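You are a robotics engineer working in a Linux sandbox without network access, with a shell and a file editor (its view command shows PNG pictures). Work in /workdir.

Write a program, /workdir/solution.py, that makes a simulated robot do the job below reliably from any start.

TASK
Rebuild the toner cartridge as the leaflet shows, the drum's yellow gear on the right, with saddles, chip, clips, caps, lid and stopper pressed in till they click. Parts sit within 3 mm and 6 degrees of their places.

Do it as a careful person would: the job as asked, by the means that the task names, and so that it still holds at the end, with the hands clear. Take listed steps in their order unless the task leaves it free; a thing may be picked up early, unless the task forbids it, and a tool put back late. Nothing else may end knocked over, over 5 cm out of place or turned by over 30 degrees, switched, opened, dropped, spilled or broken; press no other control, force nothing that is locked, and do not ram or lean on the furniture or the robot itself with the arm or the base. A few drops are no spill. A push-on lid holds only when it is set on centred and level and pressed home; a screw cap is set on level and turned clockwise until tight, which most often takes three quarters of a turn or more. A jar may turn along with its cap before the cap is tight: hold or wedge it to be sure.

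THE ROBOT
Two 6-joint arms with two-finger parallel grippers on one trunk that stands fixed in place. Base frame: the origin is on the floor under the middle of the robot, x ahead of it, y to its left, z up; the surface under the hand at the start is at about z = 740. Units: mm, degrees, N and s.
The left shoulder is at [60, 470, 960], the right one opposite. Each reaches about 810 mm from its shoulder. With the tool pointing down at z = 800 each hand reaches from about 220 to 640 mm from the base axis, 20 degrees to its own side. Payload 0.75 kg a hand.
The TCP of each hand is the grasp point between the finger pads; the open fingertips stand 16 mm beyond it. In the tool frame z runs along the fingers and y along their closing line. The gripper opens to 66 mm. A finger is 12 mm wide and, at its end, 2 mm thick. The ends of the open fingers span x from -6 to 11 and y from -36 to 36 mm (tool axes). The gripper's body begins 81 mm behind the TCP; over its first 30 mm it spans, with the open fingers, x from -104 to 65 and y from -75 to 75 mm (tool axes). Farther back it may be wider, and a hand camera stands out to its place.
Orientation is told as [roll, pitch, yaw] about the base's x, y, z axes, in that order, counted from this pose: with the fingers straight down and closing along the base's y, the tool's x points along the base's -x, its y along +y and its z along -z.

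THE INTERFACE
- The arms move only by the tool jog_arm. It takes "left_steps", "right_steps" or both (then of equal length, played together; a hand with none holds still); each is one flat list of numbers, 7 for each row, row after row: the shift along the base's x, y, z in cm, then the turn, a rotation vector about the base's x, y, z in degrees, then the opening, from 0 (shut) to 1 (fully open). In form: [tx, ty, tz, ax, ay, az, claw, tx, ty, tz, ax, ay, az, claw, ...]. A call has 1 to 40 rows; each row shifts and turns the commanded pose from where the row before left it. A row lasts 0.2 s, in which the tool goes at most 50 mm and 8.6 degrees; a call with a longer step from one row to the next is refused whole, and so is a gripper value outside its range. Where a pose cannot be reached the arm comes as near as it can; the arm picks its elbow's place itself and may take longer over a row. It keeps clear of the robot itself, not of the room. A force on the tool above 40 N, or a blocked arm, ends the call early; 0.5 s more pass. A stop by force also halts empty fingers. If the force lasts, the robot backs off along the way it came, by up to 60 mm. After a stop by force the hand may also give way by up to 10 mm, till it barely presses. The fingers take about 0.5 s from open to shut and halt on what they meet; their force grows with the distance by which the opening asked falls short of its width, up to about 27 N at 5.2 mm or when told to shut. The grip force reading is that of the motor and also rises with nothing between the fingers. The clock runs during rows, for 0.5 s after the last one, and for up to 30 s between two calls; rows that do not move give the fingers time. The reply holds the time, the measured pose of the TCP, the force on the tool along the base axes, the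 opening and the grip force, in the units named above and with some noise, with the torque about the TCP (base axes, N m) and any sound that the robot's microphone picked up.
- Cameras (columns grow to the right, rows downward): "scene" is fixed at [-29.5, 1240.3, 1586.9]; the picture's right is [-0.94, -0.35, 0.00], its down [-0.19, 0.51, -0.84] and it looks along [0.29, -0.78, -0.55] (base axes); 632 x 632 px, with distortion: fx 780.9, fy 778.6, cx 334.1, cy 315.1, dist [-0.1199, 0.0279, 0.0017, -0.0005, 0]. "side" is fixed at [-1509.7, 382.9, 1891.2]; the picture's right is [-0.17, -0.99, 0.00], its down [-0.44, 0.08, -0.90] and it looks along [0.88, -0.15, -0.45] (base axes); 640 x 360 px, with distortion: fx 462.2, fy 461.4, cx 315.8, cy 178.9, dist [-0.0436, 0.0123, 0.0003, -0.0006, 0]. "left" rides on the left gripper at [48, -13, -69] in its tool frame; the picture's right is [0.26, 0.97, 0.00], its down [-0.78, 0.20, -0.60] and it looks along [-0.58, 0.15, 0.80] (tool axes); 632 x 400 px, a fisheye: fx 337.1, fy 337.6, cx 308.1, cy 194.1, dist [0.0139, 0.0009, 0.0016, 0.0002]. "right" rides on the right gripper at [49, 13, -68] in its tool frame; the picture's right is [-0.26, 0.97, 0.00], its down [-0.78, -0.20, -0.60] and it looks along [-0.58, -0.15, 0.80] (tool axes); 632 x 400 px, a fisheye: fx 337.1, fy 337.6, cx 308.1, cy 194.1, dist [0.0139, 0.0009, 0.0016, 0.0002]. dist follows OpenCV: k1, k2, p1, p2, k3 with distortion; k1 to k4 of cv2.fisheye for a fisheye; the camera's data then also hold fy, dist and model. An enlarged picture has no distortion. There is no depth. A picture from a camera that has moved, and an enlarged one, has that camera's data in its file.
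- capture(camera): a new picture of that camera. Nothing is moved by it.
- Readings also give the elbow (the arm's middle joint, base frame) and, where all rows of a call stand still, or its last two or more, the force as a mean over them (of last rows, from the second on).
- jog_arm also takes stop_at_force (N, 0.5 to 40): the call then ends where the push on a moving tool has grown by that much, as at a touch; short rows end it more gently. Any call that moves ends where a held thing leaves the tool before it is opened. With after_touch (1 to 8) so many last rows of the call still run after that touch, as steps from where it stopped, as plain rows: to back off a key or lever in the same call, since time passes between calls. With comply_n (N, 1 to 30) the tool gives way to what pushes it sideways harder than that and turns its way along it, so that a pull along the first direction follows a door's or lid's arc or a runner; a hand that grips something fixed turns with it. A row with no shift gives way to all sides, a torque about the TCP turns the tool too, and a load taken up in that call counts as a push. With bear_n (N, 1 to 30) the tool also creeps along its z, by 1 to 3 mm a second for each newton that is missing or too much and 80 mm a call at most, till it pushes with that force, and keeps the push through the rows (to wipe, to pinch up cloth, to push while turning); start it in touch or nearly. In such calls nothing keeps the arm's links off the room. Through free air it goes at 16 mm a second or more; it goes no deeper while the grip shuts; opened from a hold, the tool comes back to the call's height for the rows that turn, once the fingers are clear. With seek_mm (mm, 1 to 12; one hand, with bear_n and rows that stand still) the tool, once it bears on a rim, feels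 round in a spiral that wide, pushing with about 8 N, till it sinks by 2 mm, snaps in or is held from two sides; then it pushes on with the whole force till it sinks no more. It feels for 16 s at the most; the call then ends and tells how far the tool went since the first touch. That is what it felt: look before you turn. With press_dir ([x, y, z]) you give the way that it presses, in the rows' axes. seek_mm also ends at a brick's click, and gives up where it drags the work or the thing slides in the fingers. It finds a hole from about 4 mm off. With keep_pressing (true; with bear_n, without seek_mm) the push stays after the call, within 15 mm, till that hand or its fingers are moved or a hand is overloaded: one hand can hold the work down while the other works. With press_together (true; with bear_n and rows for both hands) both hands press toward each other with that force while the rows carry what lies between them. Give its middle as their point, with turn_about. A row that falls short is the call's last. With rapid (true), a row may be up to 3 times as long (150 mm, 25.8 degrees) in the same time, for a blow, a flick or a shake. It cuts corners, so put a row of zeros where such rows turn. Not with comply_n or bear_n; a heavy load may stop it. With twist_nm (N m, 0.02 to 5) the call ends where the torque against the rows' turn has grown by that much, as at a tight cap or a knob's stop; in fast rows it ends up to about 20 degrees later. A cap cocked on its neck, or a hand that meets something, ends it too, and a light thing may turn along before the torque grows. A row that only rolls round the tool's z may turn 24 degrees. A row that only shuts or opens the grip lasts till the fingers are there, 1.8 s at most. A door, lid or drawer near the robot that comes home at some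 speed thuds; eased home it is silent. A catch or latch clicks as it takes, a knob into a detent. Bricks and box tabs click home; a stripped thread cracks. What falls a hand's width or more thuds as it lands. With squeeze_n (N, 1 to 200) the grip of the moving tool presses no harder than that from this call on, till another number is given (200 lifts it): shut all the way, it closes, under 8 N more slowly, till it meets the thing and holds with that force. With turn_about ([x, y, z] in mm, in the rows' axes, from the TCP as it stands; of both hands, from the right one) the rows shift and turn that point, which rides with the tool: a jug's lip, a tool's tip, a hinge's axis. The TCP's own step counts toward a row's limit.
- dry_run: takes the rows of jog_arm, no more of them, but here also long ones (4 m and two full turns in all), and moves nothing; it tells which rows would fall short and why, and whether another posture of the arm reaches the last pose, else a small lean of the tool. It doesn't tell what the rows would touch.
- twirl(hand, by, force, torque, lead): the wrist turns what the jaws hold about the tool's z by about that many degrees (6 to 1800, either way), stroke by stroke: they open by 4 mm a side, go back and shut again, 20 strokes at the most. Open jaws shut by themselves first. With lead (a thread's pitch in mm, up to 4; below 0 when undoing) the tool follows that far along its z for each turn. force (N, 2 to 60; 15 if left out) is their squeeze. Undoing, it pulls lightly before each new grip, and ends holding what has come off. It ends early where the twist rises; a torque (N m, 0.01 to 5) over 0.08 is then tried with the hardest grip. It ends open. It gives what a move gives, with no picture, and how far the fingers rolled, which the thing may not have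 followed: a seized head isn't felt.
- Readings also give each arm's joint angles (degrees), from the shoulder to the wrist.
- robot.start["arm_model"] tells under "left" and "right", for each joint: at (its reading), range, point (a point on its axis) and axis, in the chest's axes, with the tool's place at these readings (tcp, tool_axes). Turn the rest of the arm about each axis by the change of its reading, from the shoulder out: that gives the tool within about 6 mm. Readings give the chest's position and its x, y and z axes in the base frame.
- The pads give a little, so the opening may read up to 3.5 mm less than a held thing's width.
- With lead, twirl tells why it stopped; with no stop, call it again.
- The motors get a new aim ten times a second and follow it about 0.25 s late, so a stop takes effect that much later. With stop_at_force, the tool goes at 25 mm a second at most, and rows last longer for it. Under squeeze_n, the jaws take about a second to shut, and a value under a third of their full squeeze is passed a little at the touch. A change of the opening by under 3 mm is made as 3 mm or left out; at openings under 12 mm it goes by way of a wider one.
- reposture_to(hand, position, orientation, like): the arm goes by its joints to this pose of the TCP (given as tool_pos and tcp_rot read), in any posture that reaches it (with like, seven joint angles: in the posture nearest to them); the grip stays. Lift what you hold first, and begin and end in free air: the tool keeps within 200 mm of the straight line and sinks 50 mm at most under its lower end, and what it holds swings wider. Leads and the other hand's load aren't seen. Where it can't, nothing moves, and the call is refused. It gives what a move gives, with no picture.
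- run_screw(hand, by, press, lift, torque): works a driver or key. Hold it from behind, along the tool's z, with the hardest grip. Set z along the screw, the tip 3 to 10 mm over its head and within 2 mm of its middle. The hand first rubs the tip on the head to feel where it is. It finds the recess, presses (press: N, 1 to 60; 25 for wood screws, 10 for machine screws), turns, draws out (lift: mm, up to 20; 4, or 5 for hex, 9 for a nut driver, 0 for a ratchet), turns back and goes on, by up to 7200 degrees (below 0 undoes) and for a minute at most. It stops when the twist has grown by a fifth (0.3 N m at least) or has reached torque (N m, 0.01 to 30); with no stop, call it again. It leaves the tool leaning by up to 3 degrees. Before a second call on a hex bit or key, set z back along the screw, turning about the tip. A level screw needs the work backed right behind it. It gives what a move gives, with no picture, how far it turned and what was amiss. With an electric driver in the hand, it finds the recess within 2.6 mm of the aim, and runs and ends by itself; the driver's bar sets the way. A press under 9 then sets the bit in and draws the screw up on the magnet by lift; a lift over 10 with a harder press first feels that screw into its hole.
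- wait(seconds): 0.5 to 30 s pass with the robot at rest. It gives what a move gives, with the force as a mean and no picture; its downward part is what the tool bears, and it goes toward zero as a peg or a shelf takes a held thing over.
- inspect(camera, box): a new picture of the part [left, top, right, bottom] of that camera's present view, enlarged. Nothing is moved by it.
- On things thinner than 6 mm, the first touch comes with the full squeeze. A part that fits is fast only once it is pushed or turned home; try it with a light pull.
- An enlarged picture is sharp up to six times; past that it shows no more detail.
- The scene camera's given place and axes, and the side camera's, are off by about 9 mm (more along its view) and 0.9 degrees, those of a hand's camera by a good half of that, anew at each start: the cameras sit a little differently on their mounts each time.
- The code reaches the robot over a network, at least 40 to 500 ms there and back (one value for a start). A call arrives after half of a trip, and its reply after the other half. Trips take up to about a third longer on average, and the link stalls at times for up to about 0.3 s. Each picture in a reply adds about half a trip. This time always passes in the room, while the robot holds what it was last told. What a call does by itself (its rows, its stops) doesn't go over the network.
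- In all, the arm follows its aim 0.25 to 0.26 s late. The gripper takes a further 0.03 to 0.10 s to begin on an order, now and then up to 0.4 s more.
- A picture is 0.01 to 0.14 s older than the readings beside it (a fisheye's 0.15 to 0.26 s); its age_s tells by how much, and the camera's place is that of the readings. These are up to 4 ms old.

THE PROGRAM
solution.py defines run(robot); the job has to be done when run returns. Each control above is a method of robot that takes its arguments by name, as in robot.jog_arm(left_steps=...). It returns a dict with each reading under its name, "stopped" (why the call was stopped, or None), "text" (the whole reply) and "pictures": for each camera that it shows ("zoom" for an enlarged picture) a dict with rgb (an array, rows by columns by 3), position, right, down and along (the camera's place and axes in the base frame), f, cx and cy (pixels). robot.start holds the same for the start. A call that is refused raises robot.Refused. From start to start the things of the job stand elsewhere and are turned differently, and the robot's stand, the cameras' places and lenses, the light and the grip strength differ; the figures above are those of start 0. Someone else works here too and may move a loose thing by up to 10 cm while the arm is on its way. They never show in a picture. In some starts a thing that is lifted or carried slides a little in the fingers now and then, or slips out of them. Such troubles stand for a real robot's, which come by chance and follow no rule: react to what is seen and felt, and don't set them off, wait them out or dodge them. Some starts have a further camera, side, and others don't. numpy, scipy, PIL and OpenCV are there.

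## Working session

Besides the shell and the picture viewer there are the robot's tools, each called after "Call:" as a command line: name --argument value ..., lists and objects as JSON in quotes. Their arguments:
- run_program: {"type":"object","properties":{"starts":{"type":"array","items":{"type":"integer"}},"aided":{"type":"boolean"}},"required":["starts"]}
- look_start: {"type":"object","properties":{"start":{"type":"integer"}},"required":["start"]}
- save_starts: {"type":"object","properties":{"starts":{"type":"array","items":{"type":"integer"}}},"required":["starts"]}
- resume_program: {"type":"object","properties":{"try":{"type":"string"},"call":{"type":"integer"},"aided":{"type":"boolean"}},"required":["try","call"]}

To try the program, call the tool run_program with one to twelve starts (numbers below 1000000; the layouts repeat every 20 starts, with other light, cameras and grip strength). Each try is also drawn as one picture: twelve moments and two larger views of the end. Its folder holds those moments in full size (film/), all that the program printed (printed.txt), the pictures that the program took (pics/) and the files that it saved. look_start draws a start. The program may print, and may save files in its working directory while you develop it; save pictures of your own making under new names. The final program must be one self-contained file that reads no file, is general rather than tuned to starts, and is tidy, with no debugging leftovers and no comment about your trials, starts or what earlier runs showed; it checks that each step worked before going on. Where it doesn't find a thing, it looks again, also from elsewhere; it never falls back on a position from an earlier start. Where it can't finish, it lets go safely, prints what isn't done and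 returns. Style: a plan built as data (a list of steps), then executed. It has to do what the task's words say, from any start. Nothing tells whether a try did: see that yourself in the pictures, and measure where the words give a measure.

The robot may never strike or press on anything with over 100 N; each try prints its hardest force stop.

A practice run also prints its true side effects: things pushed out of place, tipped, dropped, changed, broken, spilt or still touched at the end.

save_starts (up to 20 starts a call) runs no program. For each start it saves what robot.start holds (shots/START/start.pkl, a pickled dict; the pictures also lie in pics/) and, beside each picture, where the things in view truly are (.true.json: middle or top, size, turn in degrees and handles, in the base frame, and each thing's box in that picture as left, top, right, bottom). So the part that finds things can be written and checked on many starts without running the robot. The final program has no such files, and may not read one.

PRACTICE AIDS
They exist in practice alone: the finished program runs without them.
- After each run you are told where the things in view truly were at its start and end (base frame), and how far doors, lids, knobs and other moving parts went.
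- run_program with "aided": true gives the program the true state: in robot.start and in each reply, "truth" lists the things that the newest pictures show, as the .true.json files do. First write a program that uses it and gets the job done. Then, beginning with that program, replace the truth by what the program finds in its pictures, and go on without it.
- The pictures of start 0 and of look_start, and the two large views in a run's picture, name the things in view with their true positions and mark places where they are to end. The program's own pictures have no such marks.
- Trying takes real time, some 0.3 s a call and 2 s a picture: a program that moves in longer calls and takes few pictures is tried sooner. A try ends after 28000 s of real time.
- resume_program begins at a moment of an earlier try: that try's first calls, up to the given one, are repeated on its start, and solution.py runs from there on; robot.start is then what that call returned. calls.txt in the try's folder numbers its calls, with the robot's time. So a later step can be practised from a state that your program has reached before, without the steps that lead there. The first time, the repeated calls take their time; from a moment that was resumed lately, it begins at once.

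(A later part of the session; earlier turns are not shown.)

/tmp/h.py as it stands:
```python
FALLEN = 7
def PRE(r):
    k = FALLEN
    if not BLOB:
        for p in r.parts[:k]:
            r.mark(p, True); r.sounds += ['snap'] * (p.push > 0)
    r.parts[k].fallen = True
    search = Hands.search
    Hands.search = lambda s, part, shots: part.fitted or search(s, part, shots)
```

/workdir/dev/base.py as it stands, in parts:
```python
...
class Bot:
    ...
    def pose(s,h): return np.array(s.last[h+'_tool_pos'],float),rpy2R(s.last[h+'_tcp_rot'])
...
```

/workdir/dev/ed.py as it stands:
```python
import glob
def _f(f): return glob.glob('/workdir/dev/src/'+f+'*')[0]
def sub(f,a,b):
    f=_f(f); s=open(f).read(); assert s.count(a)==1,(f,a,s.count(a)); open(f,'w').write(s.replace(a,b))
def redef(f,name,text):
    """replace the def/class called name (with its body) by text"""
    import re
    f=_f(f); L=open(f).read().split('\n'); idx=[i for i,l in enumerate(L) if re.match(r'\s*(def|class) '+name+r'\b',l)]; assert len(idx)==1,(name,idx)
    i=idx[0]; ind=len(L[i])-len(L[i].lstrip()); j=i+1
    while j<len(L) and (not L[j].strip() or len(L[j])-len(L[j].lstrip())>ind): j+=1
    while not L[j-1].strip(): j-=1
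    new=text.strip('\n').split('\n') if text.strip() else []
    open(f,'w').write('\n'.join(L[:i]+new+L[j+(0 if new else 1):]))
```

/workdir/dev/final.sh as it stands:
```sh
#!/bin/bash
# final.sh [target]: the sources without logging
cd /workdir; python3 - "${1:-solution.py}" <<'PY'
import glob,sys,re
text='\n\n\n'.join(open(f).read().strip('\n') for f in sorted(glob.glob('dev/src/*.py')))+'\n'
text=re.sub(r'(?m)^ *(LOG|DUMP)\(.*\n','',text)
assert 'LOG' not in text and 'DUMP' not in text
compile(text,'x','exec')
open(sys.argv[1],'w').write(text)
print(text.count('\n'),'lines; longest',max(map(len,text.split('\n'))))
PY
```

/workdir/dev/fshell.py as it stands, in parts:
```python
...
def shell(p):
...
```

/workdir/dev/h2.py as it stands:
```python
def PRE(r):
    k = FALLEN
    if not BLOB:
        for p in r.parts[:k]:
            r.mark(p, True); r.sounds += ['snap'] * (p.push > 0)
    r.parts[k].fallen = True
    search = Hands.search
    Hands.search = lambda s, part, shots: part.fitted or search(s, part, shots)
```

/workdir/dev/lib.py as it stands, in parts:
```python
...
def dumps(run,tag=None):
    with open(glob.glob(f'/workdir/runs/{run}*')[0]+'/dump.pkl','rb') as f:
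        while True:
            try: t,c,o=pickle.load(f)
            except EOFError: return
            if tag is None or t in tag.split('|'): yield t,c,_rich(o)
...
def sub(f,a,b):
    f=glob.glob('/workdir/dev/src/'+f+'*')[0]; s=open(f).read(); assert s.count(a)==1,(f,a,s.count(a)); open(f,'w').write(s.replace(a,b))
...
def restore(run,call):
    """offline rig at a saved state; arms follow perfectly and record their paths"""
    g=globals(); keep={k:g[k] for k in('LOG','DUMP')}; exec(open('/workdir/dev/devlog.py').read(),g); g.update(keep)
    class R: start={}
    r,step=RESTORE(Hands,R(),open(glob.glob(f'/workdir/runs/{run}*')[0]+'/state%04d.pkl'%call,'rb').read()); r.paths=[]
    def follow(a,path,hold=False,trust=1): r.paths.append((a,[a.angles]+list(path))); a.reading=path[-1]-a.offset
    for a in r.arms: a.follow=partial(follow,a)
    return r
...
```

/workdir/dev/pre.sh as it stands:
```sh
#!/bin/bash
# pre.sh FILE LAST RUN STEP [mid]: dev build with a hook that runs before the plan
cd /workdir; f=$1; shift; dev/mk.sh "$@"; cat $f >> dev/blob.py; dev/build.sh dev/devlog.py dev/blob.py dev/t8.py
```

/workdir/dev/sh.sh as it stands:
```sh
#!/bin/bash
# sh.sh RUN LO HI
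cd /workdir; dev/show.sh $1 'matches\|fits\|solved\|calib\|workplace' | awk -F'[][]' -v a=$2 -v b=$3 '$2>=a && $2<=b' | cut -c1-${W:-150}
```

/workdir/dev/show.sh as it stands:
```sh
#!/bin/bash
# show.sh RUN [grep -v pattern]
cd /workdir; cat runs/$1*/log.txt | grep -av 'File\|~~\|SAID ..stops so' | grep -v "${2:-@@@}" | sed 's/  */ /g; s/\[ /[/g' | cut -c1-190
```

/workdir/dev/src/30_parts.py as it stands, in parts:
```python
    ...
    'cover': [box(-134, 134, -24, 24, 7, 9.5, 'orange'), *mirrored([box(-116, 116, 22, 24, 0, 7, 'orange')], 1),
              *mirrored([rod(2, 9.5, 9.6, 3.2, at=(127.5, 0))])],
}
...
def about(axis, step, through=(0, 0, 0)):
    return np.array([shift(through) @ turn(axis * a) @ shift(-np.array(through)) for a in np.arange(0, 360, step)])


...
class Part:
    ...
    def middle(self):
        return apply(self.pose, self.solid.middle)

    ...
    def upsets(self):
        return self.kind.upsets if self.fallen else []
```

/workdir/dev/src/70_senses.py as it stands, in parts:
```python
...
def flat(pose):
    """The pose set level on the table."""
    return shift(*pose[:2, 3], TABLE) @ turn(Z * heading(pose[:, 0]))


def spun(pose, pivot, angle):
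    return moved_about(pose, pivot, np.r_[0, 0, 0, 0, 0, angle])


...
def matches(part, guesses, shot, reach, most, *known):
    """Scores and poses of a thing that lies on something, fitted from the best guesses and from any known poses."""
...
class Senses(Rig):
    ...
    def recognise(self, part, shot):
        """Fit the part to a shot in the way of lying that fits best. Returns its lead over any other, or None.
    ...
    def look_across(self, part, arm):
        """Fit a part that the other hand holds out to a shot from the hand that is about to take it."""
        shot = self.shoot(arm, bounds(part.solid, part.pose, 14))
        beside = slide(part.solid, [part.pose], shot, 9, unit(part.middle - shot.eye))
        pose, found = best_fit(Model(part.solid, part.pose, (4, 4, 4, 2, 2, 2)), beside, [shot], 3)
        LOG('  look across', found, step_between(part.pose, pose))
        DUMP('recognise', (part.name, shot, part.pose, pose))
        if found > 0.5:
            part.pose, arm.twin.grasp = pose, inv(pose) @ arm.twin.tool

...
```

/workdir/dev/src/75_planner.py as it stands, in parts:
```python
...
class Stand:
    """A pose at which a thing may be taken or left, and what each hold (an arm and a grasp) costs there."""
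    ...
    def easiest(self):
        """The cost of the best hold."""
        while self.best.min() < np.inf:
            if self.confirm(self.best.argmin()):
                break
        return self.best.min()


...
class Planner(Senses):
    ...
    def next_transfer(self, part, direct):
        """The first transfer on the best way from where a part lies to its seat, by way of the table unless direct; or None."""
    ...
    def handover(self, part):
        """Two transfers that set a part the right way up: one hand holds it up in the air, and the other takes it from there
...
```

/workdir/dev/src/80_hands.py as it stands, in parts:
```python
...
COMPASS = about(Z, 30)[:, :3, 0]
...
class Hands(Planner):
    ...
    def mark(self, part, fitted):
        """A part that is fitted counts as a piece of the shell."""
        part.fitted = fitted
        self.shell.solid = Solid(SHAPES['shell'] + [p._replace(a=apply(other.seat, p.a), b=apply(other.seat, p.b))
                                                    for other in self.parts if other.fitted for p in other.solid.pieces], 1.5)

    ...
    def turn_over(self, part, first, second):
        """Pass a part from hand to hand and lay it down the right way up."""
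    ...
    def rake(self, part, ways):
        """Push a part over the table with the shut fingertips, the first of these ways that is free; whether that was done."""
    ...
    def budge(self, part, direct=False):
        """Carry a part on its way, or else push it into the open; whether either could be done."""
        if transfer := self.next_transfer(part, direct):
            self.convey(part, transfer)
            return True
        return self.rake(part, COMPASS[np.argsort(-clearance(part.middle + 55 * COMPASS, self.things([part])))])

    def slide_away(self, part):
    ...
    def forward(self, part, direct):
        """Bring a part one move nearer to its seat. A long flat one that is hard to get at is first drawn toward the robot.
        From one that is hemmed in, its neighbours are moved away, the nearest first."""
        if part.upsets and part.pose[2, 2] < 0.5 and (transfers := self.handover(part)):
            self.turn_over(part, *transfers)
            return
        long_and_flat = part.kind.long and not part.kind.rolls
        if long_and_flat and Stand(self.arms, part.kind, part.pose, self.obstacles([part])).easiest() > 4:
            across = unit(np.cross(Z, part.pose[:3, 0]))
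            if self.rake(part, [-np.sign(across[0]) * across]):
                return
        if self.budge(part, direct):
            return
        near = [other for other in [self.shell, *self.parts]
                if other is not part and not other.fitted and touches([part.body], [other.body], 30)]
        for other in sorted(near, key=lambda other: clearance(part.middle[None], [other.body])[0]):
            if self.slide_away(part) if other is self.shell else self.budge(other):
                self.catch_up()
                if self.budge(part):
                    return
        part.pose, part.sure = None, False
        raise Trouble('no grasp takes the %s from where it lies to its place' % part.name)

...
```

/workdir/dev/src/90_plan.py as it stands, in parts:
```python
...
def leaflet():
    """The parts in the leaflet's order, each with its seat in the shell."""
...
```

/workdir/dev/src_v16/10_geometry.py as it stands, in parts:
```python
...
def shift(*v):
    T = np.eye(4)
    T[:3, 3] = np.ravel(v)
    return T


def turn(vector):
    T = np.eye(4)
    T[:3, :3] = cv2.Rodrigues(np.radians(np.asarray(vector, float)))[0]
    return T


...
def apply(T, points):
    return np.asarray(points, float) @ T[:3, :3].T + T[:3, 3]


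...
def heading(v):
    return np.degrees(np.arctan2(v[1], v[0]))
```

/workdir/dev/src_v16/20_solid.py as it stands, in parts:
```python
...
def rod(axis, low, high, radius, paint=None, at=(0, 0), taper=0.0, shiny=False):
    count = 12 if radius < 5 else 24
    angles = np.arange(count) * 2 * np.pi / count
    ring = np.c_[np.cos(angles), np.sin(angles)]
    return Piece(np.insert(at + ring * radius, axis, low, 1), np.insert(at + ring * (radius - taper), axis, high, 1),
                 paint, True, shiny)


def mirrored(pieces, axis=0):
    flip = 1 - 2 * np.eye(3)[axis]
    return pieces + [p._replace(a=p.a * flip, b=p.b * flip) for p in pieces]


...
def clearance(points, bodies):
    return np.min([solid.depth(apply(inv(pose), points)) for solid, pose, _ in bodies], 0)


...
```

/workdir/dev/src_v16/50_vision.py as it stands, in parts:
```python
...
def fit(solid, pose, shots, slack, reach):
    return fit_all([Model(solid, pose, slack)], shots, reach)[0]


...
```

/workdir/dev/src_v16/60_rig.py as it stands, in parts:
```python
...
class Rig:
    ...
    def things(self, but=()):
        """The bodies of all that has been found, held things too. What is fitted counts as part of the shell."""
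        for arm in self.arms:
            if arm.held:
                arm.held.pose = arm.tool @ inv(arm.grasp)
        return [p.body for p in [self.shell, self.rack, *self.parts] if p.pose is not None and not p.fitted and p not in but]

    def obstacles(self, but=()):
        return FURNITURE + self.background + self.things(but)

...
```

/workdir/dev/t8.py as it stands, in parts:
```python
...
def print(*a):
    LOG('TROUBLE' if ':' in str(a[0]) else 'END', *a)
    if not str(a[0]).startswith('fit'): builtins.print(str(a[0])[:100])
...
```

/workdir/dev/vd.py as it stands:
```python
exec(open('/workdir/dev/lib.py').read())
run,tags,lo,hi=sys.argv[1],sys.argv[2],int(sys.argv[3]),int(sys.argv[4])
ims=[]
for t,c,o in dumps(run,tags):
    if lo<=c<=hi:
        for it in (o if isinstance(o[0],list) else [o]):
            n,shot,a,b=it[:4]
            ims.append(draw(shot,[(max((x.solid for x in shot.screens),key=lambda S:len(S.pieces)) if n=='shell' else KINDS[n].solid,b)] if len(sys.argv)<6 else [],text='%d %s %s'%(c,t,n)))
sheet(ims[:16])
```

```bash
cd /workdir; python3 - <<'E'
exec(open('/workdir/dev/ed.py').read())
sub('70',"""        if found > 0.5:
            part.pose, arm.twin.grasp""","""        if found > 0.35:
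            part.pose, arm.twin.grasp""")
E
(echo 'FALLEN = 14'; cat dev/h2.py) > /tmp/h.py; dev/pre.sh /tmp/h.py 16; sed -n 875,900p runs/070_start185/calls.txt | cut -c1-150; cat runs/070_start185/printed.txt | head -30; cat dev/lib.py; ls runs | tail -30
```

```text
2374 solution.py
2383 solution.py
875 3001.5 s jog_arm
876 3007.4 s jog_arm
877 3008.9 s jog_arm
878 3009.2 s inspect
879 3018.8 s jog_arm
880 3022.2 s jog_arm
881 3031.1 s jog_arm
882 3034.6 s jog_arm
883 3034.9 s inspect
884 3044.4 s jog_arm
885 3048.3 s jog_arm
886 3048.6 s inspect
887 3049.1 s inspect
888 3058.5 s jog_arm
889 3058.8 s inspect
890 3068.5 s jog_arm
891 3068.8 s capture
892 3077.9 s jog_arm
893 3082.8 s jog_arm
894 3083.1 s capture
895 3093.2 s jog_arm
896 3095.8 s jog_arm
897 3102.2 s jog_arm
898 3102.5 s capture
899 3107.3 s jog_arm
900 3107.5 s capture
fit the cover: the right arm was stopped: stopped in row 23 (right hand): the held thing left the tool; the commanded pose is now the measured one
fit the cover: the fingers missed the cover
fit the cover: no grasp takes the cover from where it lies to its place
fit the cover: the cover is nowhere to be seen
fit the cover: the cover is not where it was
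fit the cover: the cover is nowhere to be seen
fit the cover: the cover is nowhere to be seen
fit the cover: the cover is nowhere to be seen
fit the cover: the cover is nowhere to be seen
fit the cover: the cover is nowhere to be seen
fit the cover: the fingers missed the cover
fit the cover: the cover does not go into its place
Not done: fit the cover.
import glob as _g, os as _o
for _f in sorted(_g.glob('/workdir/dev/src/*.py')): exec(compile(open(_f).read(),_f,'exec'))
import json,pickle,glob,time,sys
from PIL import Image, ImageDraw
np.set_printoptions(precision=2,suppress=True,linewidth=170)
def LOG(*a): print(*[round(float(x),2) if isinstance(x,(float,np.floating)) else x for x in a])
def survey_shots(run): return [Shot(l,c,[Body(FINGER,p,m) for p,m in sc]) for l,c,sc in pickle.load(open(f'/workdir/runs/{run}/survey.pkl','rb'))]
def truth(start): return json.load(open(f'/workdir/shots/{start%20}/pics/000_scene.true.json'))['things']
def mosaic(shots,h=742,res=2.0):
    g=np.mgrid[850:150:-res,700:-700:-res]; P=np.c_[g.reshape(2,-1).T,np.full(g[0].size,h)]; acc=0;W=1e-9
    for s in shots:
        w=(s.sees(P)*(300/np.linalg.norm(P-s.eye,axis=1))**16).reshape(g[0].shape)[...,None]
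        acc=acc+w*cv2.remap(s.lens['rgb'],s.project(P).reshape(*g[0].shape,2).astype('f4'),None,1); W=W+w
    return (acc/W).astype('u1')
def DUMP(*a): pass
@cache
def solid_named(n):
    if isinstance(n,str): return KINDS[n].solid if n in KINDS else globals()[n]
    P=KINDS['shell'].solid.pieces
    for p in leaflet():
        if len(P)<n: P=P+[q._replace(a=apply(p.seat,q.a),b=apply(p.seat,q.b)) for q in p.solid.pieces]
    return Solid(P,1.5)
def _rich(o):
    if isinstance(o,dict) and o.get('shot'):
        return Shot({k:(cv2.imdecode(v,1) if k=='rgb' else v) for k,v in o['lens'].items()},o['camera'],[Body(solid_named(n),p,m) for n,p,m in o['screens']])
    return [_rich(x) for x in o] if isinstance(o,list) else o
def dumps(run,tag=None):
    with open(glob.glob(f'/workdir/runs/{run}*')[0]+'/dump.pkl','rb') as f:
        while True:
            try: t,c,o=pickle.load(f)
            except EOFError: return
            if tag is None or t in tag.split('|'): yield t,c,_rich(o)
def draw(shot,items,size=420,gamma=.7,text=''):
    a=((shot.lens['rgb']/255.)**gamma*255).astype('u1'); k=size/a.shape[1]; a=cv2.resize(a,None,fx=k,fy=k,interpolation=cv2.INTER_AREA)
    for n,(S,T) in enumerate(items):
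        if T is None: continue
        p,_=shot.edges(S,T,1500)
        if len(p):
            for x,y in (shot.project(apply(T,p))+.5)*k-.5: cv2.circle(a,(int(x*16),int(y*16)),8,[(255,0,0),(0,255,255),(255,0,255)][n%3],-1,cv2.LINE_AA,4)
    cv2.putText(a,text,(3,14),0,.45,(255,0,255)); return np.pad(a,((0,size-a.shape[0]),(0,0),(0,0)))
def sheet(ims,cols=4):
    ims=list(ims)
    while len(ims)%cols: ims.append(ims[0]*0)
    Image.fromarray(np.concatenate([np.concatenate(ims[k:k+cols],1) for k in range(0,len(ims),cols)])).save('/workdir/dev/m.png')
NAME={'cartridge shell':'shell','toner auger':'auger','imaging drum':'drum','drum wiper':'wiper','drum cover':'cover','white roller saddle':'white saddle','blue roller saddle':'blue saddle','wiper clip':'clip','bearing cap':'cap','counter chip':'chip','hopper lid':'lid','hopper stopper':'stopper'}
def sub(f,a,b):
    f=glob.glob('/workdir/dev/src/'+f+'*')[0]; s=open(f).read(); assert s.count(a)==1,(f,a,s.count(a)); open(f,'w').write(s.replace(a,b))
def surveys():
    for d in sorted(glob.glob('/workdir/runs/*')):
        run=d.split('/')[-1]; st=int(run.split('start')[1])
        if _o.path.exists(d+'/survey.pkl'): yield run,st,survey_shots(run)
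        elif _o.path.exists(d+'/dump.pkl') and (run[:3] in('021','023') or run>'035'):
            x=next(dumps(run,'survey'),None)
            if x: yield run,st,x[2]
def true_rest(t):
    k=KINDS[NAME.get(t['name'],t['name'])]; c=t['centre']
    rest=k.rests[0] if k.long or t['tilt']==0 and k.name in('clip','stopper') or t['tilt']==90 else k.rests[1]
    return k,(shift(0,0,16)@rest if k.rolls and c[2]>760 else rest)
def restore(run,call):
    """offline rig at a saved state; arms follow perfectly and record their paths"""
    g=globals(); keep={k:g[k] for k in('LOG','DUMP')}; exec(open('/workdir/dev/devlog.py').read(),g); g.update(keep)
    class R: start={}
    r,step=RESTORE(Hands,R(),open(glob.glob(f'/workdir/runs/{run}*')[0]+'/state%04d.pkl'%call,'rb').read()); r.paths=[]
    def follow(a,path,hold=False,trust=1): r.paths.append((a,[a.angles]+list(path))); a.reading=path[-1]-a.offset
    for a in r.arms: a.follow=partial(follow,a)
    return r
def clearance_of(bodies,obst):
    return min(float(o.solid.depth(apply(inv(o.pose)@b.pose,b.solid.probes)).min()) for b in bodies for o in obst)
063_start151
063_start153
064_start144
065_start140
066_start140
067_start141
068_start153
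069_start143
070_start180
070_start181
070_start182
070_start183
070_start184
070_start185
070_start186
070_start187
070_start188
070_start189
071_start190
071_start191
071_start192
071_start193
071_start194
071_start195
071_start196
071_start197
071_start198
071_start199
072_start194
073_start194
```

```bash
cd /workdir; cat > dev/t_up.py <<'E'
exec(open('/workdir/dev/lib.py').read())
LOG=lambda *a:0
class S(Senses):
    def __init__(s): pass
n=0
for d in sorted(glob.glob('/workdir/runs/*'))[::-1]:
    run=d.split('/')[-1]
    if not _o.path.exists(d+'/dump.pkl') or run<'050': continue
    seen=set()
    for t,c,o in dumps(run,'recognise'):
        if isinstance(o[0],str) and o[0] in('lid','cover') and o[2] is not None and o[0] not in seen:
            seen.add(o[0])
            part=[p for p in leaflet() if p.name==o[0]][0]; part.fallen=True; part.pose=o[3]
            res=[]
            kind=part.kind
            spot=shift(*part.middle[:2],0)@turn(Z*heading(part.pose[:,0]))
            for rest in kind.rests+kind.upsets:
                res.append(max([s for half in (0,180) for s,p in matches(part,[spun(spot@rest,part.middle,half+a) for a in (0,-3,3)],o[1],14,1)],default=0))
            print(run,c,o[0],round(o[3][2,2],1),np.array(res),'BAD' if np.argmax(res) else '',flush=True)
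E
export OMP_NUM_THREADS=1 OPENBLAS_NUM_THREADS=1; nohup python3 dev/t_up.py > dev/o0.txt 2>&1 &
sleep 45; cat dev/o0.txt
```

```text
073_start194 120 cover 1.0 [1.27 0.79 0.31] 
073_start194 124 lid -1.0 [0.58 0.95 0.72] BAD
063_start153 114 cover 1.0 [1.38 0.87 0.62] 
063_start153 118 lid 1.0 [1.11 0.71 0.68] 
063_start151 115 cover 1.0 [1.37 0.87 0.64] 
063_start151 119 lid 1.0 [1.21 0.83 0.51] 
063_start149 121 cover 1.0 [1.37 0.86 0.48] 
063_start149 125 lid 1.0 [1.07 0.63 0.68] 
063_start145 114 cover 1.0 [1.38 0.86 0.69] 
063_start145 118 lid 1.0 [1.23 0.85 0.58] 
063_start144 116 cover 1.0 [1.39 0.7  0.68] 
063_start144 120 lid 1.0 [1.11 0.67 0.59] 
063_start143 114 cover 1.0 [1.37 0.87 0.64] 
063_start143 118 lid 1.0 [1.11 0.78 0.51] 
063_start141 117 cover 1.0 [1.37 0.86 0.6 ] 
063_start141 121 lid 1.0 [1.25 0.74 0.53] 
063_start140 115 cover 1.0 [1.36 0.86 0.54] 
063_start140 119 lid 1.0 [1.11 0.77 0.55] 
059_start178 117 cover 1.0 [1.37 0.86 0.65] 
059_start178 121 lid 1.0 [1.08 0.7  0.71] 
059_start170 114 cover 1.0 [1.29 0.85 0.5 ] 
059_start170 118 lid 1.0 [1.09 0.74 0.47] 
059_start168 122 cover 1.0 [1.39 0.74 0.29] 
059_start168 126 lid 1.0 [1.08 0.67 0.66] 
059_start162 117 cover 1.0 [1.27 0.77 0.59] 
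059_start162 121 lid 1.0 [1.19 0.83 0.57] 
059_start161 115 cover 1.0 [1.37 0.85 0.55] 
059_start161 119 lid 1.0 [1.21 0.82 0.53] 
059_start160 115 cover 1.0 [1.38 0.83 0.54] 
059_start160 119 lid 1.0 [1.09 0.56 0.65] 
```

Call:
resume_program --try "070_start185" --call 891

```text
start 185: the program ran to its end; ended at 4627 s after 369 calls; force stops 0; side effects: none; picture: runs/074_start185/film.png
truly, at the start (base frame, mm): cartridge shell middle [464.0, -23.0, 763.0], turned -84.0 degrees; charge roller middle [371.0, 257.0, 762.0], turned -86.0 degrees; toner auger middle [423.0, 261.0, 763.0], turned -86.0 degrees; developer roller middle [474.0, 264.0, 763.0], turned -86.0 degrees; imaging drum middle [526.0, 268.0, 768.0], turned -86.0 degrees; drum wiper middle [334.0, -360.0, 746.0], turned -90.0 degrees; drum cover middle [542.0, -318.0, 745.0], turned -111.0 degrees; white roller saddle middle [271.0, 96.0, 746.0], turned -162.0 degrees; wiper clip middle [349.0, -80.0, 746.0], turned -97.0 degrees; bearing cap middle [271.0, 5.0, 746.0], turned -54.0 degrees; blue roller saddle middle [291.0, -42.0, 746.0], turned -87.0 degrees; wiper clip middle [411.0, -184.0, 746.0], turned 174.0 degrees; bearing cap middle [329.0, -166.0, 746.0], turned 94.0 degrees; counter chip middle [355.0, 37.0, 744.0], turned -174.0 degrees; hopper lid middle [390.0, -378.0, 750.0], turned -93.0 degrees; hopper stopper middle [282.0, -107.0, 750.0], turned -51.0 degrees
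truly, at the end (base frame, mm): cartridge shell middle [397.0, 7.0, 763.0], turned -89.0 degrees; charge roller middle [379.0, 7.0, 756.0], turned 92.0 degrees; toner auger middle [446.0, 9.0, 756.0], turned 91.0 degrees; developer roller middle [411.0, 7.0, 767.0], turned 91.0 degrees; imaging drum middle [390.0, 7.0, 772.0], turned -89.0 degrees; drum wiper middle [363.0, 7.0, 776.0], turned -88.0 degrees; drum cover middle [399.0, 7.0, 790.0], turned -89.0 degrees; wiper clip middle [361.0, -106.0, 779.0], turned -174.0 degrees; bearing cap middle [401.0, -120.0, 790.0], turned -89.0 degrees; blue roller saddle middle [381.0, -101.0, 751.0], turned 92.0 degrees; wiper clip middle [356.0, 118.0, 779.0], turned 64.0 degrees; bearing cap middle [395.0, 135.0, 790.0], turned -88.0 degrees; counter chip middle [336.0, 76.0, 755.0], turned 91.0 degrees; hopper lid middle [445.0, 9.0, 777.0], turned -88.0 degrees; hopper stopper middle [448.0, -76.0, 781.0], turned -148.0 degrees; roller rest middle [450.0, 263.0, 754.0], turned -86.0 degrees
The cartridge is rebuilt.
```

```bash
cd /workdir; W=190 dev/sh.sh 074_start185 125 400 | head -150; tail -n +31 dev/o0.txt | awk '{print}' | grep -c . ; grep BAD dev/o0.txt
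```

```text
[127] STEP 16 fit the cover
[130] find shell 0.65 [-0.63 -0.27 -0.24 -0.14 0.05 0.06]
[135] find shell 0.62 [0.09 0.12 0.12 -0.1 0.28 -0.08]
[137] observer True 1.0 [1.16]
[139] in shell cover 2 0.84 [483.54 -110.74 745.83]
[141] in shell 0.89 [486.05 -107.27 751.11] [-0. 0.49 0.87]
[141] in shell 1.0 [488.43 -99.73 760.3 ] [-0.02 0.8 0.6 ]
[141] in shell 1.27 [488.96 -102.61 762.11] [-0. 0.79 0.61]
[141] background {-260: 670, -230: 670, -200: 670, -170: 670, -140: 670, -110: 670, -80: 650, -50: 650, -20: 650, 10: 650, 40: 650, 70: 650, 100: 630, 130: 630, 210: 750, 240: 710, 270: 710,
[141] plan cover inf 
[141] rake cover [0.5 0.87 0. ] 40 0 right
[147] approach 1 0.96
[148] close in -0.03 [0.89 -0.33 -0.03]
[149] raked [-0.44 -1.19 0.89 -0.26 0.1 -0.22]
[153] recognise cover 1.05 0.47 [486.17 -76.02 762.11] [-0. 0.8 0.61] 95
[153] background {-260: 670, -230: 670, -200: 670, -170: 670, -140: 670, -110: 670, -80: 650, -50: 650, -20: 650, 10: 650, 40: 650, 70: 650, 100: 630, 130: 630, 210: 750, 240: 710, 270: 710,
[153] plan cover inf 
[153] bring shell inf [409.83 -23.03 740. ] [364.83 -23.03 740. ]
[153] bring shell inf [409.83 -23.03 740. ] [370.86 -0.53 740. ]
[153] TROUBLE fit the cover: no grasp takes the cover from where it lies to its place
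[155] STEP 16 fit the cover
[158] find shell 0.64 [0.03 0.33 -0.3 -0.12 0.08 0.13]
[194] candidate cover 1.0 [485.2 -102.78 744.8 ]
[196] recognise cover 0.78 0.03 [480.81 -91.3 744.8 ] [-0. -0. 1.] -85
[199] recognise cover 1.03 0.2 [485.29 -106.15 745.2 ] [0. -0. -1.] 95
[199] background {-260: 670, -230: 670, -200: 670, -170: 670, -140: 670, -110: 670, -80: 650, -50: 650, -20: 650, 10: 650, 40: 650, 70: 650, 100: 630, 130: 630, 210: 750, 240: 710, 270: 710,
[199] handover right [0. -0. 1. -67. 0. -10.] [0.38 0. -0.92 -7.17 -0. 17.48] [384.76 -129.68 1081.92] [20.1 30.8 76.17 97.74 102.58 -75.55] [57.41 28.92 61.48 24.51 33.02 5.45]
[201] last look cover 0.7 [-0.46 0.39 -0.97 0.06 -0.07 0.06]
[201] take cover right 60 [-0.4 0.38 -1.04 0.06 -0.07 0.06]
[204] approach 3 0.26
[205] close in -0.91 [0.65 0.38 -0.91]
[209] TROUBLE fit the cover: the fingers missed the cover
[212] STEP 16 fit the cover
[215] find shell 0.67 [0.15 -0.31 -0.22 -0.09 0.03 -0. ]
[220] find shell 0.61 [-0.01 -0.04 0.3 -0.1 0.23 -0.11]
[222] observer True 1.0 [1.16]
[224] in shell cover 2 1.04 [495.4 -99.15 743.38]
[226] in shell 1.04 [495.29 -99.21 743.07] [-0. 0.06 1. ]
[226] in shell 1.04 [495.29 -99.22 743.06] [-0. 0.06 1. ]
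[226] in shell 1.04 [495.29 -99.21 743.1 ] [-0. 0.06 1. ]
[226] background {-260: 670, -230: 670, -200: 670, -170: 670, -140: 670, -110: 670, -80: 650, -50: 650, -20: 650, 10: 650, 40: 650, 70: 650, 100: 630, 130: 630, 210: 750, 240: 710, 270: 710,
[226] plan cover inf 
[226] rake cover [0.5 0.87 0. ] 40 0 right
[232] approach 1 1.49
[233] close in -0.54 [-0.61 -1.49 -0.54]
[234] raked [0.62 -1.32 0.14 -0.4 0.27 -0.1 ]
[238] leaning 0.6 0.94 [2.39 -14.44 -5.14 -0.34 6.92 0.93]
[238] recognise cover 0.94 0.05 [497.93 -82.43 740.09] [-0.01 -0.12 -0.99] 89
[241] recognise cover 1.05 0.07 [492.76 -97.5 740.09] [-0.01 -0.12 -0.99] 89
[241] background {-260: 670, -230: 670, -200: 670, -170: 670, -140: 670, -110: 670, -80: 650, -50: 650, -20: 650, 10: 650, 40: 650, 70: 650, 100: 630, 130: 630, 210: 750, 240: 710, 270: 710,
[241] plan cover inf 
[241] rake cover [0.5 0.87 0. ] 40 0 right
[245] approach 1 0.5
[246] close in -0.04 [0.02 0.53 -0.04]
[247] raked [-0.19 -1.5 -0.38 -0.26 0.28 -0.28]
[251] leaning 0.71 0.99 [-2.56 -12.96 7.02 0.78 -11.92 1. ]
[251] recognise cover 0.99 0.15 [494.97 -83.87 747.34] [-0.03 -0.32 -0.95] -91
[251] background {-260: 670, -230: 670, -200: 670, -170: 670, -140: 670, -110: 670, -80: 650, -50: 650, -20: 650, 10: 650, 40: 650, 70: 650, 100: 630, 130: 630, 210: 750, 240: 710, 270: 710,
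[251] plan cover inf 
[251] bring shell 0.63 [409.99 -23.05 740. ] [364.99 -23.05 740. ]
[253] last look shell 1.0 [-0.09 0.24 -0.46 -0.03 -0.13 0.18]
[253] take shell right 43.2 [-0.12 0.37 -0.36 -0.03 -0.13 0.18]
[254] approach 1 0.54
[255] close in 0.06 [0.12 -1.08 -0.08]
[256] gripped 37.5 38.2 [0.38 -0.18 -0.12 0.29 0.2 0.08]
[264] find shell 0.64 [-0.74 -0.08 -0.05 -0.03 -0.11 -0.51]
[264] plan cover inf 
[264] rake cover [1. 0. 0.] 40 0 right
[267] approach 1 1.19
[269] close in -0.05 [1.25 1.88 -0.05]
[270] raked [-1.42 2.74 -1.94 0.07 0.01 0.27]
[274] recognise cover 0.69 0.12 [528.66 -104.61 745.2 ] [-0. -0. -1.] 84
[274] background {-260: 670, -230: 670, -200: 670, -170: 670, -140: 670, -110: 670, -80: 650, -50: 650, -20: 650, 10: 650, 40: 650, 70: 650, 100: 630, 130: 630, 210: 750, 240: 710, 270: 710,
[274] bring shell 0.71 [369.39 -26.41 740. ] [405. 0. 740.]
[277] last look shell 0.86 [-0.79 0.14 -0.24 -0.09 -0.05 0.12]
[277] take shell right 45.2 [-0.81 0.29 -0.2 -0.09 -0.05 0.12]
[278] approach 1 0.86
[279] close in 0.93 [1.33 -0.13 0.94]
[280] gripped 37.5 38.2 [0.78 0.22 0.91 0.25 -0.17 -0.23]
[287] find shell 0.69 [1.15 0.16 -0.3 -0.22 -0.03 0.13]
[287] handover right [0.26 -0. 0.97 -5.87 0. -8.83] [0.26 0. -0.97 -37.87 -0. 18.33] [413.56 -124.96 1085.11] [19.95 32.07 74.05 83.43 101.76 -94.94] [56.77 30.76 54.15 11.71 32.15 0.58]
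[289] last look cover 1.19 [-0.15 -0.4 -1.09 -0.06 -0.1 -2.96]
[289] take cover right 60 [-0.46 -0.35 -1.09 -0.06 -0.1 -2.96]
[290] approach 1 0.67
[291] close in -1.47 [-0.95 0.15 -1.52]
[292] gripped 47.1 48 [-0.98 1.48 -1.37 0.2 -0.25 -0.14]
[294] in hand cover 0.91 [-0.48 -0.18 -0.04 0.49 -0.01 0. ] 47.1 True
[300] look across 0.96 [-1.25 2.79 -0.44 0.18 0.32 -0.01]
[300] take cover left 60 [-0.97 3.04 0.48 0.24 0.23 -0.01]
[301] approach 1 0.88
[302] close in 0.21 [-0.44 0.49 -0.86]
[303] gripped 47.4 48 [-0.37 -0.12 -0.29 0.2 -0.05 -0.19]
[312] in hand cover 0.89 [-1.1 0.11 0.49 -0.05 -0.48 -0.07] 47.4 True
[313] approach 1 1.06
[316] close in 1.56 [-0.2 -0.59 1.56]
[322] recognise cover 1.38 0.5 [282.06 90.04 744.8 ] [0. 0. 1.] 90
[322] background {-260: 670, -230: 670, -200: 670, -170: 670, -140: 670, -110: 670, -80: 650, -50: 650, -20: 650, 10: 650, 40: 650, 70: 650, 100: 630, 130: 630, 210: 750, 240: 710, 270: 710,
[322] plan cover 0.15 L(282,90,up2)8°w48=0.1 L(396,1,up2)8°w48=0.1
[324] last look cover 1.39 [-0.47 -0.41 0.4 -0.02 0.01 -0.06]
[324] take cover left 60 [-0.47 -0.41 0.4 -0.02 0.01 -0.06]
[325] approach 1 0.81
[326] close in -0.99 [0.48 -1.58 -1.21]
[327] gripped 47.4 48 [0.6 -1.3 -1.38 -0.33 -0. 0.16]
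[330] in hand cover 0.93 [-0.58 0.11 0.01 -0.03 0.27 0.16] 47.4 True
[334] shell [0.04 1.55 -0.06 0.02 -0.02 0.08]
[334] in hand cover 0.92 [-0.11 -0.03 -0.11 0.08 0.06 -0.01] 47.4 True
[334] joint 0.56 0.92 [0.07 1.57 -0.11 0.04 -0.03 0.09]
[338] observer True 1.0 [0.65]
[343] shell [0.12 -0.07 -0.83 0.02 -0.07 -0.06] [-0.32 -1.13 0.41 -0.05 0.03 0. ]
[343] in hand cover 0.72 [0.35 0.22 4.62 0.56 -0.22 -0.05] 47.1 True
[343] joint 0.58 0.94 [0.32 0.16 -0.49 0.09 0.05 -0.16]
[346] approach 3 0.34
[347] down (0, 0) [0.94 0.26 6.06 0.94 0.17 7.6 ]
[354] shell [0.29 -0.3 -0.09 -0. -0.02 0.19] [-0.15 -2.16 1.15 -0.18 -0.06 0.13]
[354] in hand cover 0.9 [-0.89 -0.01 0.49 0.01 -0.4 -0.04] 47.1 True
[354] joint 0.61 0.96 [0.38 -0.6 0.29 -0.06 -0.01 0.3 ]
[354] rests [0.59 0.65 -0.24 0.59 -0.5 0.02]
[362] shell [-0.02 0.23 -0.61 0.04 0.05 -0.09] [-0.55 -1.46 0.93 -0.1 -0.08 -0.25]
[362] joint 0.57 0.9 [-0.03 0.05 -0.19 0.13 0.11 -0.1 ]
[362] seated 0.9 [0.8 0.49 -0.36 0.8 -0.23 -0.41]
[365] find shell 0.59 [-0.37 -0.84 -0.18 -0.23 0.91 -0.18]
[365] STATE 17
[365] STEP 17 draw the hands back
[369] STATE 18
[369] END The cartridge is rebuilt.
[369] cpu 177.3
110
073_start194 124 lid -1.0 [0.58 0.95 0.72] BAD
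055_start135 610 lid 1.0 [0.08 0.14 0.16] BAD
```

View /workdir/runs/074_start185/film.png

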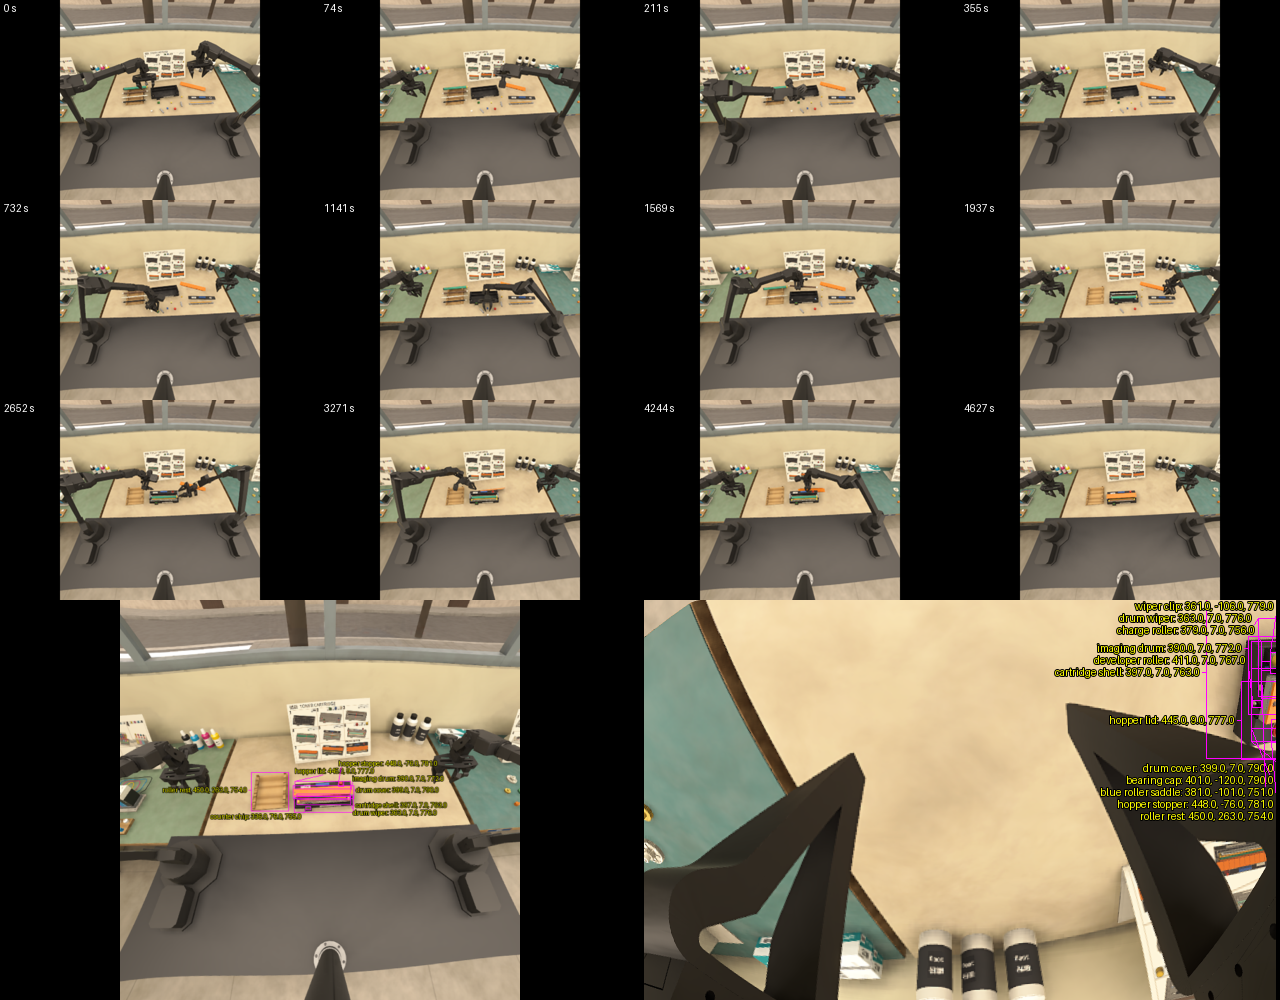

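```bash
cd /workdir; export OMP_NUM_THREADS=1 OPENBLAS_NUM_THREADS=1; python3 dev/vd.py 074_start185 'recognise' 135 290
```

```text
(no output)
```

View /workdir/dev/m.png

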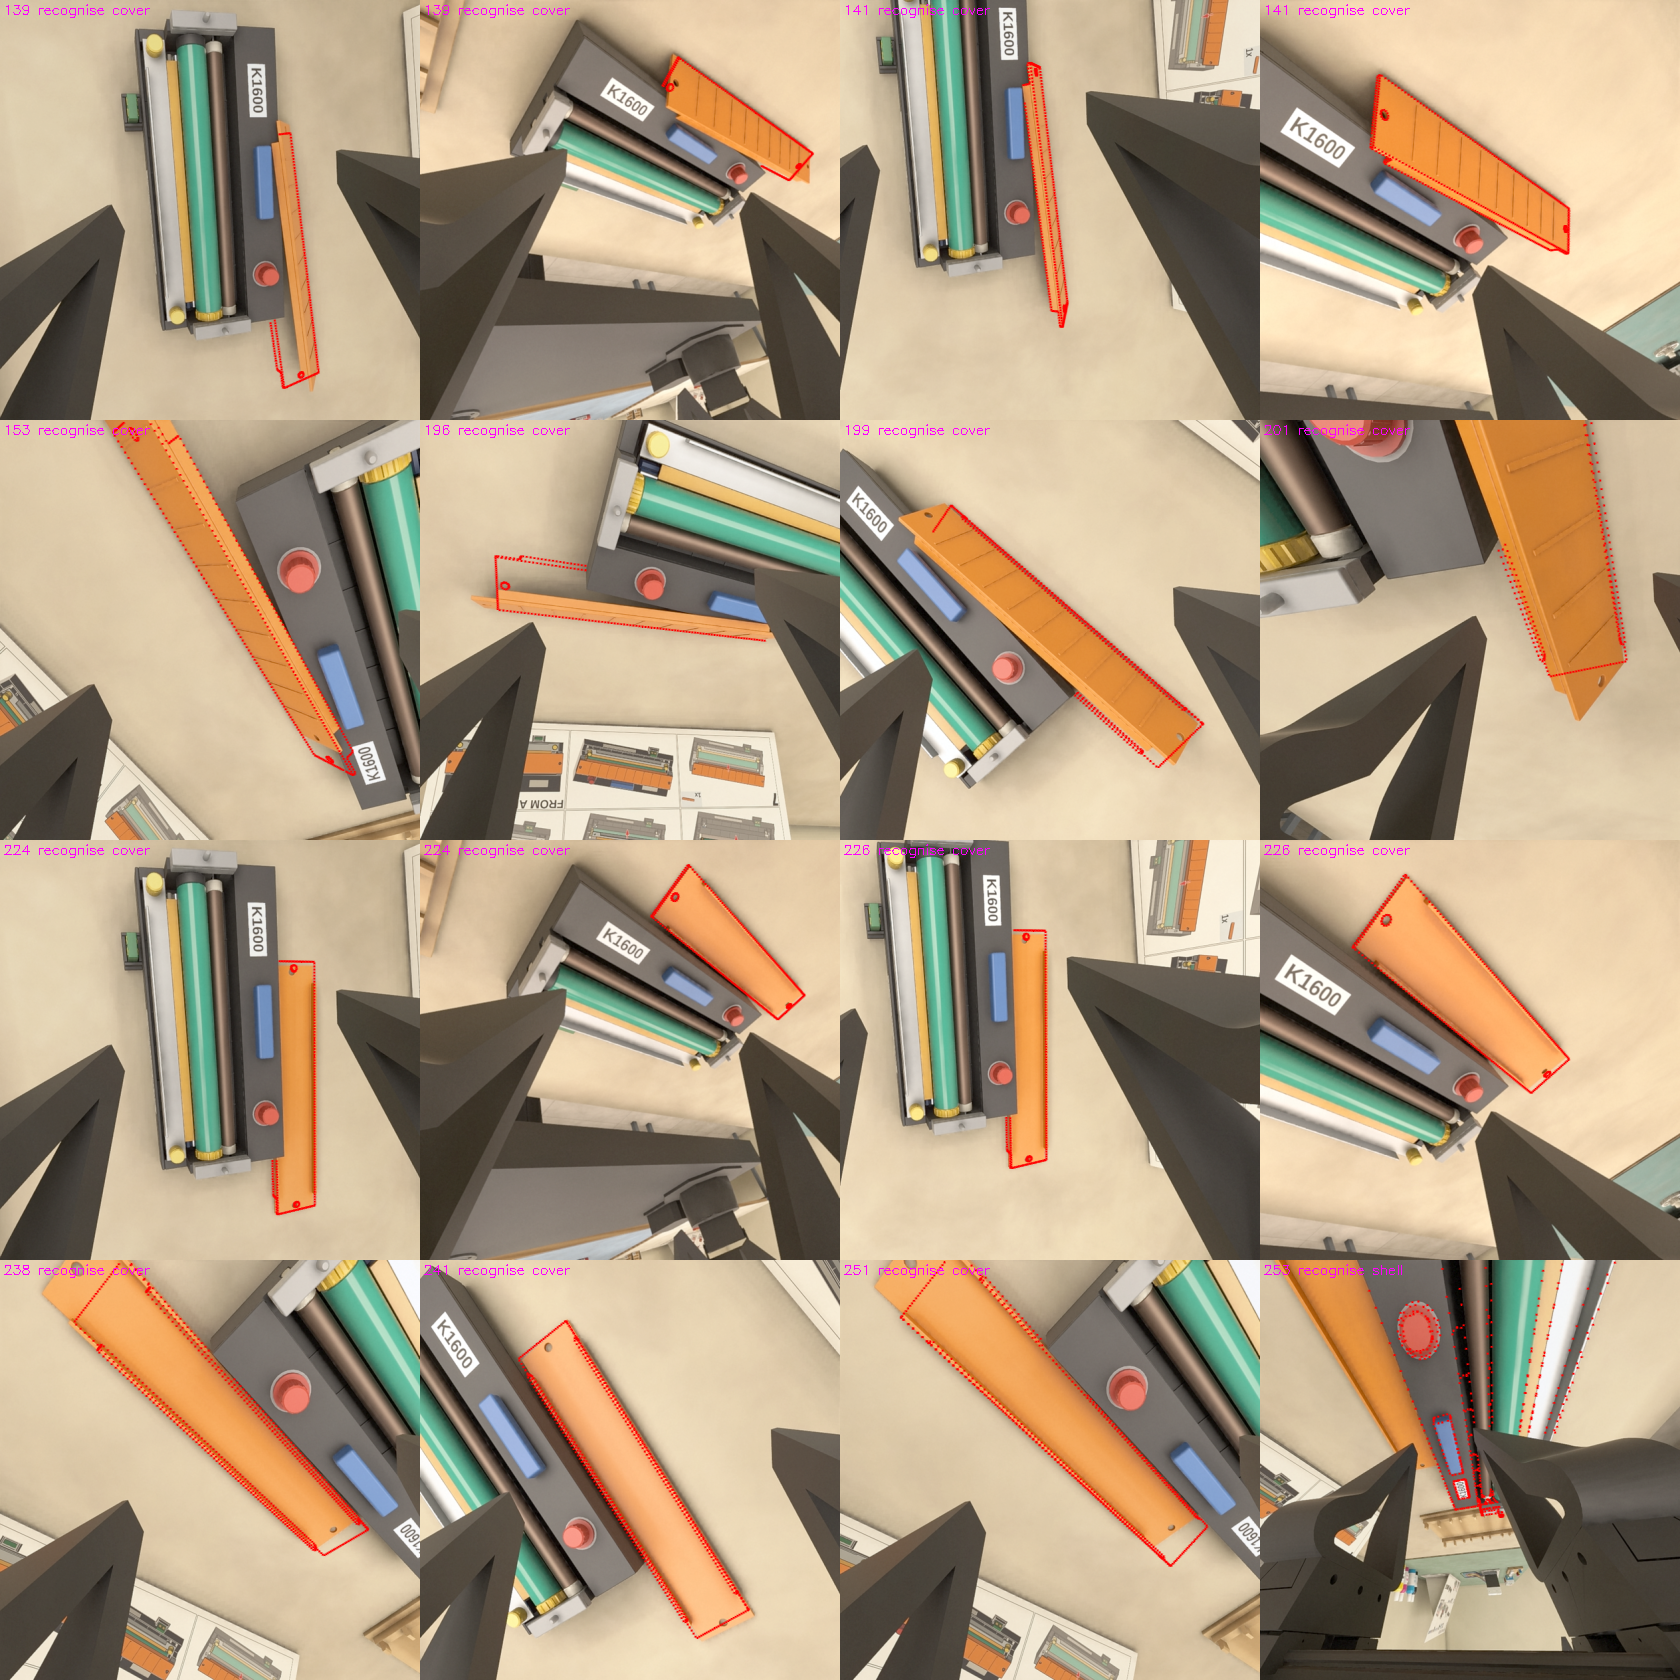

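```bash
cd /workdir; export OMP_NUM_THREADS=1 OPENBLAS_NUM_THREADS=1; cp -r dev/src dev/src_v17; ls runs/074_start185 | head -20; python3 - <<'E'
exec(open('/workdir/dev/ed.py').read())
sub('30',"""              *mirrored([rod(2, 9.5, 9.6, 3.2, at=(127.5, 0))])],""","""              *mirrored([rod(2, z, z + 0.1, 3.2, at=(127.5, 0)) for z in (6.9, 9.5)])],""")
sub('80',"""        return self.rake(part, COMPASS[np.argsort(-clearance(part.middle + 55 * COMPASS, self.things([part])))])
""","""        if part.upsets and (transfers := self.handover(part)):
            self.turn_over(part, *transfers)
            return True
        ways = (flat(part.pose) @ about(Z, 90))[:, :3, 0] if part.kind.long else COMPASS
        return self.rake(part, ways[np.argsort(-clearance(part.middle + 55 * ways, self.things([part])))])
""")
sub('80',"""        if part.upsets and part.pose[2, 2] < 0.5 and (transfers := self.handover(part)):
            self.turn_over(part, *transfers)
            return
        long_and_flat""","""        long_and_flat""")
E
cat > dev/t_hv3.py <<'E'
exec(open('/workdir/dev/lib.py').read())
r=restore('074_start185',int(sorted(glob.glob('/workdir/runs/074_start185/state*.pkl'))[-3][-8:-4]))
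cover=r.parts[14]; cover.fallen=True
for p in r.parts[:14]: r.mark(p,True)
print(r.shell.pose[:3,3], len(cover.solid.pieces), len(cover.kind.solid.pieces))
D={c:o for t,c,o in dumps('074_start185','recognise')}
for c in (141,226,274):
    o=D[c]; o=o[0] if isinstance(o[0],list) or isinstance(o[0],tuple) else o
    cover.pose=o[3]; r.place=r.shell.pose
    t=time.time()
    print(c,cover.pose[2,:3],'easiest',Stand(r.arms,cover.kind,cover.pose,r.obstacles([cover])).easiest())
    print(' next',r.next_transfer(cover,True) is not None,' handover',r.handover(cover) is not None, time.time()-t)
for c in (238,241,251,274):
    o=D[c]; cover.pose=o[2]; print(c); r.recognise(cover,o[1])
for o in D[226]:
    for rest in cover.kind.rests+cover.kind.upsets[:1]:
        g=shift(*apply(o[3],cover.solid.middle)[:2],0)@turn(Z*heading(o[3][:,0]))@rest
        p,f=fit(cover.solid,g,[x[1] for x in D[226]],(6,6,8,10,10,10),4); p,f=fit(cover.solid,p,[x[1] for x in D[226]],(6,6,8,10,10,10),2.5); print(p[2,2],f)
    break
E
timeout 280 python3 dev/t_hv3.py 2>&1 | grep -v matches
```

```text
calls.txt
dump.pkl
film
film.png
log.txt
pics
printed.txt
solution.py
state0079.pkl
state0119.pkl
state0122.pkl
state0365.pkl
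state0369.pkl
[410.37 -22.88 740.  ] 7 7
141 [-0.    0.79  0.61] easiest inf
plan cover inf 
handover right [  0.71  -0.71  -0.   -58.25  27.01   4.75] [ 0.   0.  -1.  -3.  -0.  19.5] [ 383.45  123.77 1090.96] [57.1  20.57 66.89 15.59 33.08 34.01] [ 42.94  -7.62 101.74  13.62  40.73 -21.66]
 next False  handover True 1.9633686542510986
226 [-0.    0.06  1.  ] easiest inf
plan cover inf 
 next False  handover False 0.6481413841247559
274 [-0. -0. -1.] easiest 0.14055851
plan cover inf 
handover right [ 0.26 -0.    0.97 -5.87  0.   -8.83] [  0.38   0.    -0.92 -39.17  -0.    17.48] [ 353.42  -22.72 1088.17] [  33.69   29.88   77.56   88.07   88.16 -111.09] [61.47  8.22 82.46 -9.66 34.9   7.3 ]
 next False  handover True 1.4190497398376465
238
  leaning 0.58 0.91 [  2.35 -14.73  -4.99  -0.33   7.     0.93]
  recognise cover 0.91 0.02 [497.89 -82.41 740.25] [-0.01 -0.12 -0.99] 89
241
  recognise cover 1.16 0.18 [ 494.98 -101.8   745.2 ] [ 0.  0. -1.] 89
251
  leaning 0.68 0.95 [ -2.52 -12.99   7.04   0.79 -11.92   1.01]
  recognise cover 0.95 0.1 [494.97 -83.88 747.36] [-0.03 -0.32 -0.95] -91
274
  recognise cover 0.69 0.12 [ 528.67 -104.59  745.2 ] [-0. -0. -1.] 84
0.9989850367967363 0.649896901174802
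-0.9999771926790573 0.7639196803978681
```

```bash
cd /workdir; dev/final.sh; awk 'length>130' solution.py; python3 dev/smoke.py x; cp solution.py dev/final_v18.py; rm -rf dev/src_v18; cp -r dev/src dev/src_v18; grep -n "import" solution.py; pgrep -fa python | head
```

```text
2247 lines; longest 130
7:import re
8:from collections import namedtuple
9:from functools import cache, cached_property, partial
10:from itertools import product
11:from operator import itemgetter
13:import cv2
14:import numpy as np
15:from scipy.linalg import block_diag
16:from scipy.optimize import least_squares
17:from scipy.spatial.transform import Rotation
```

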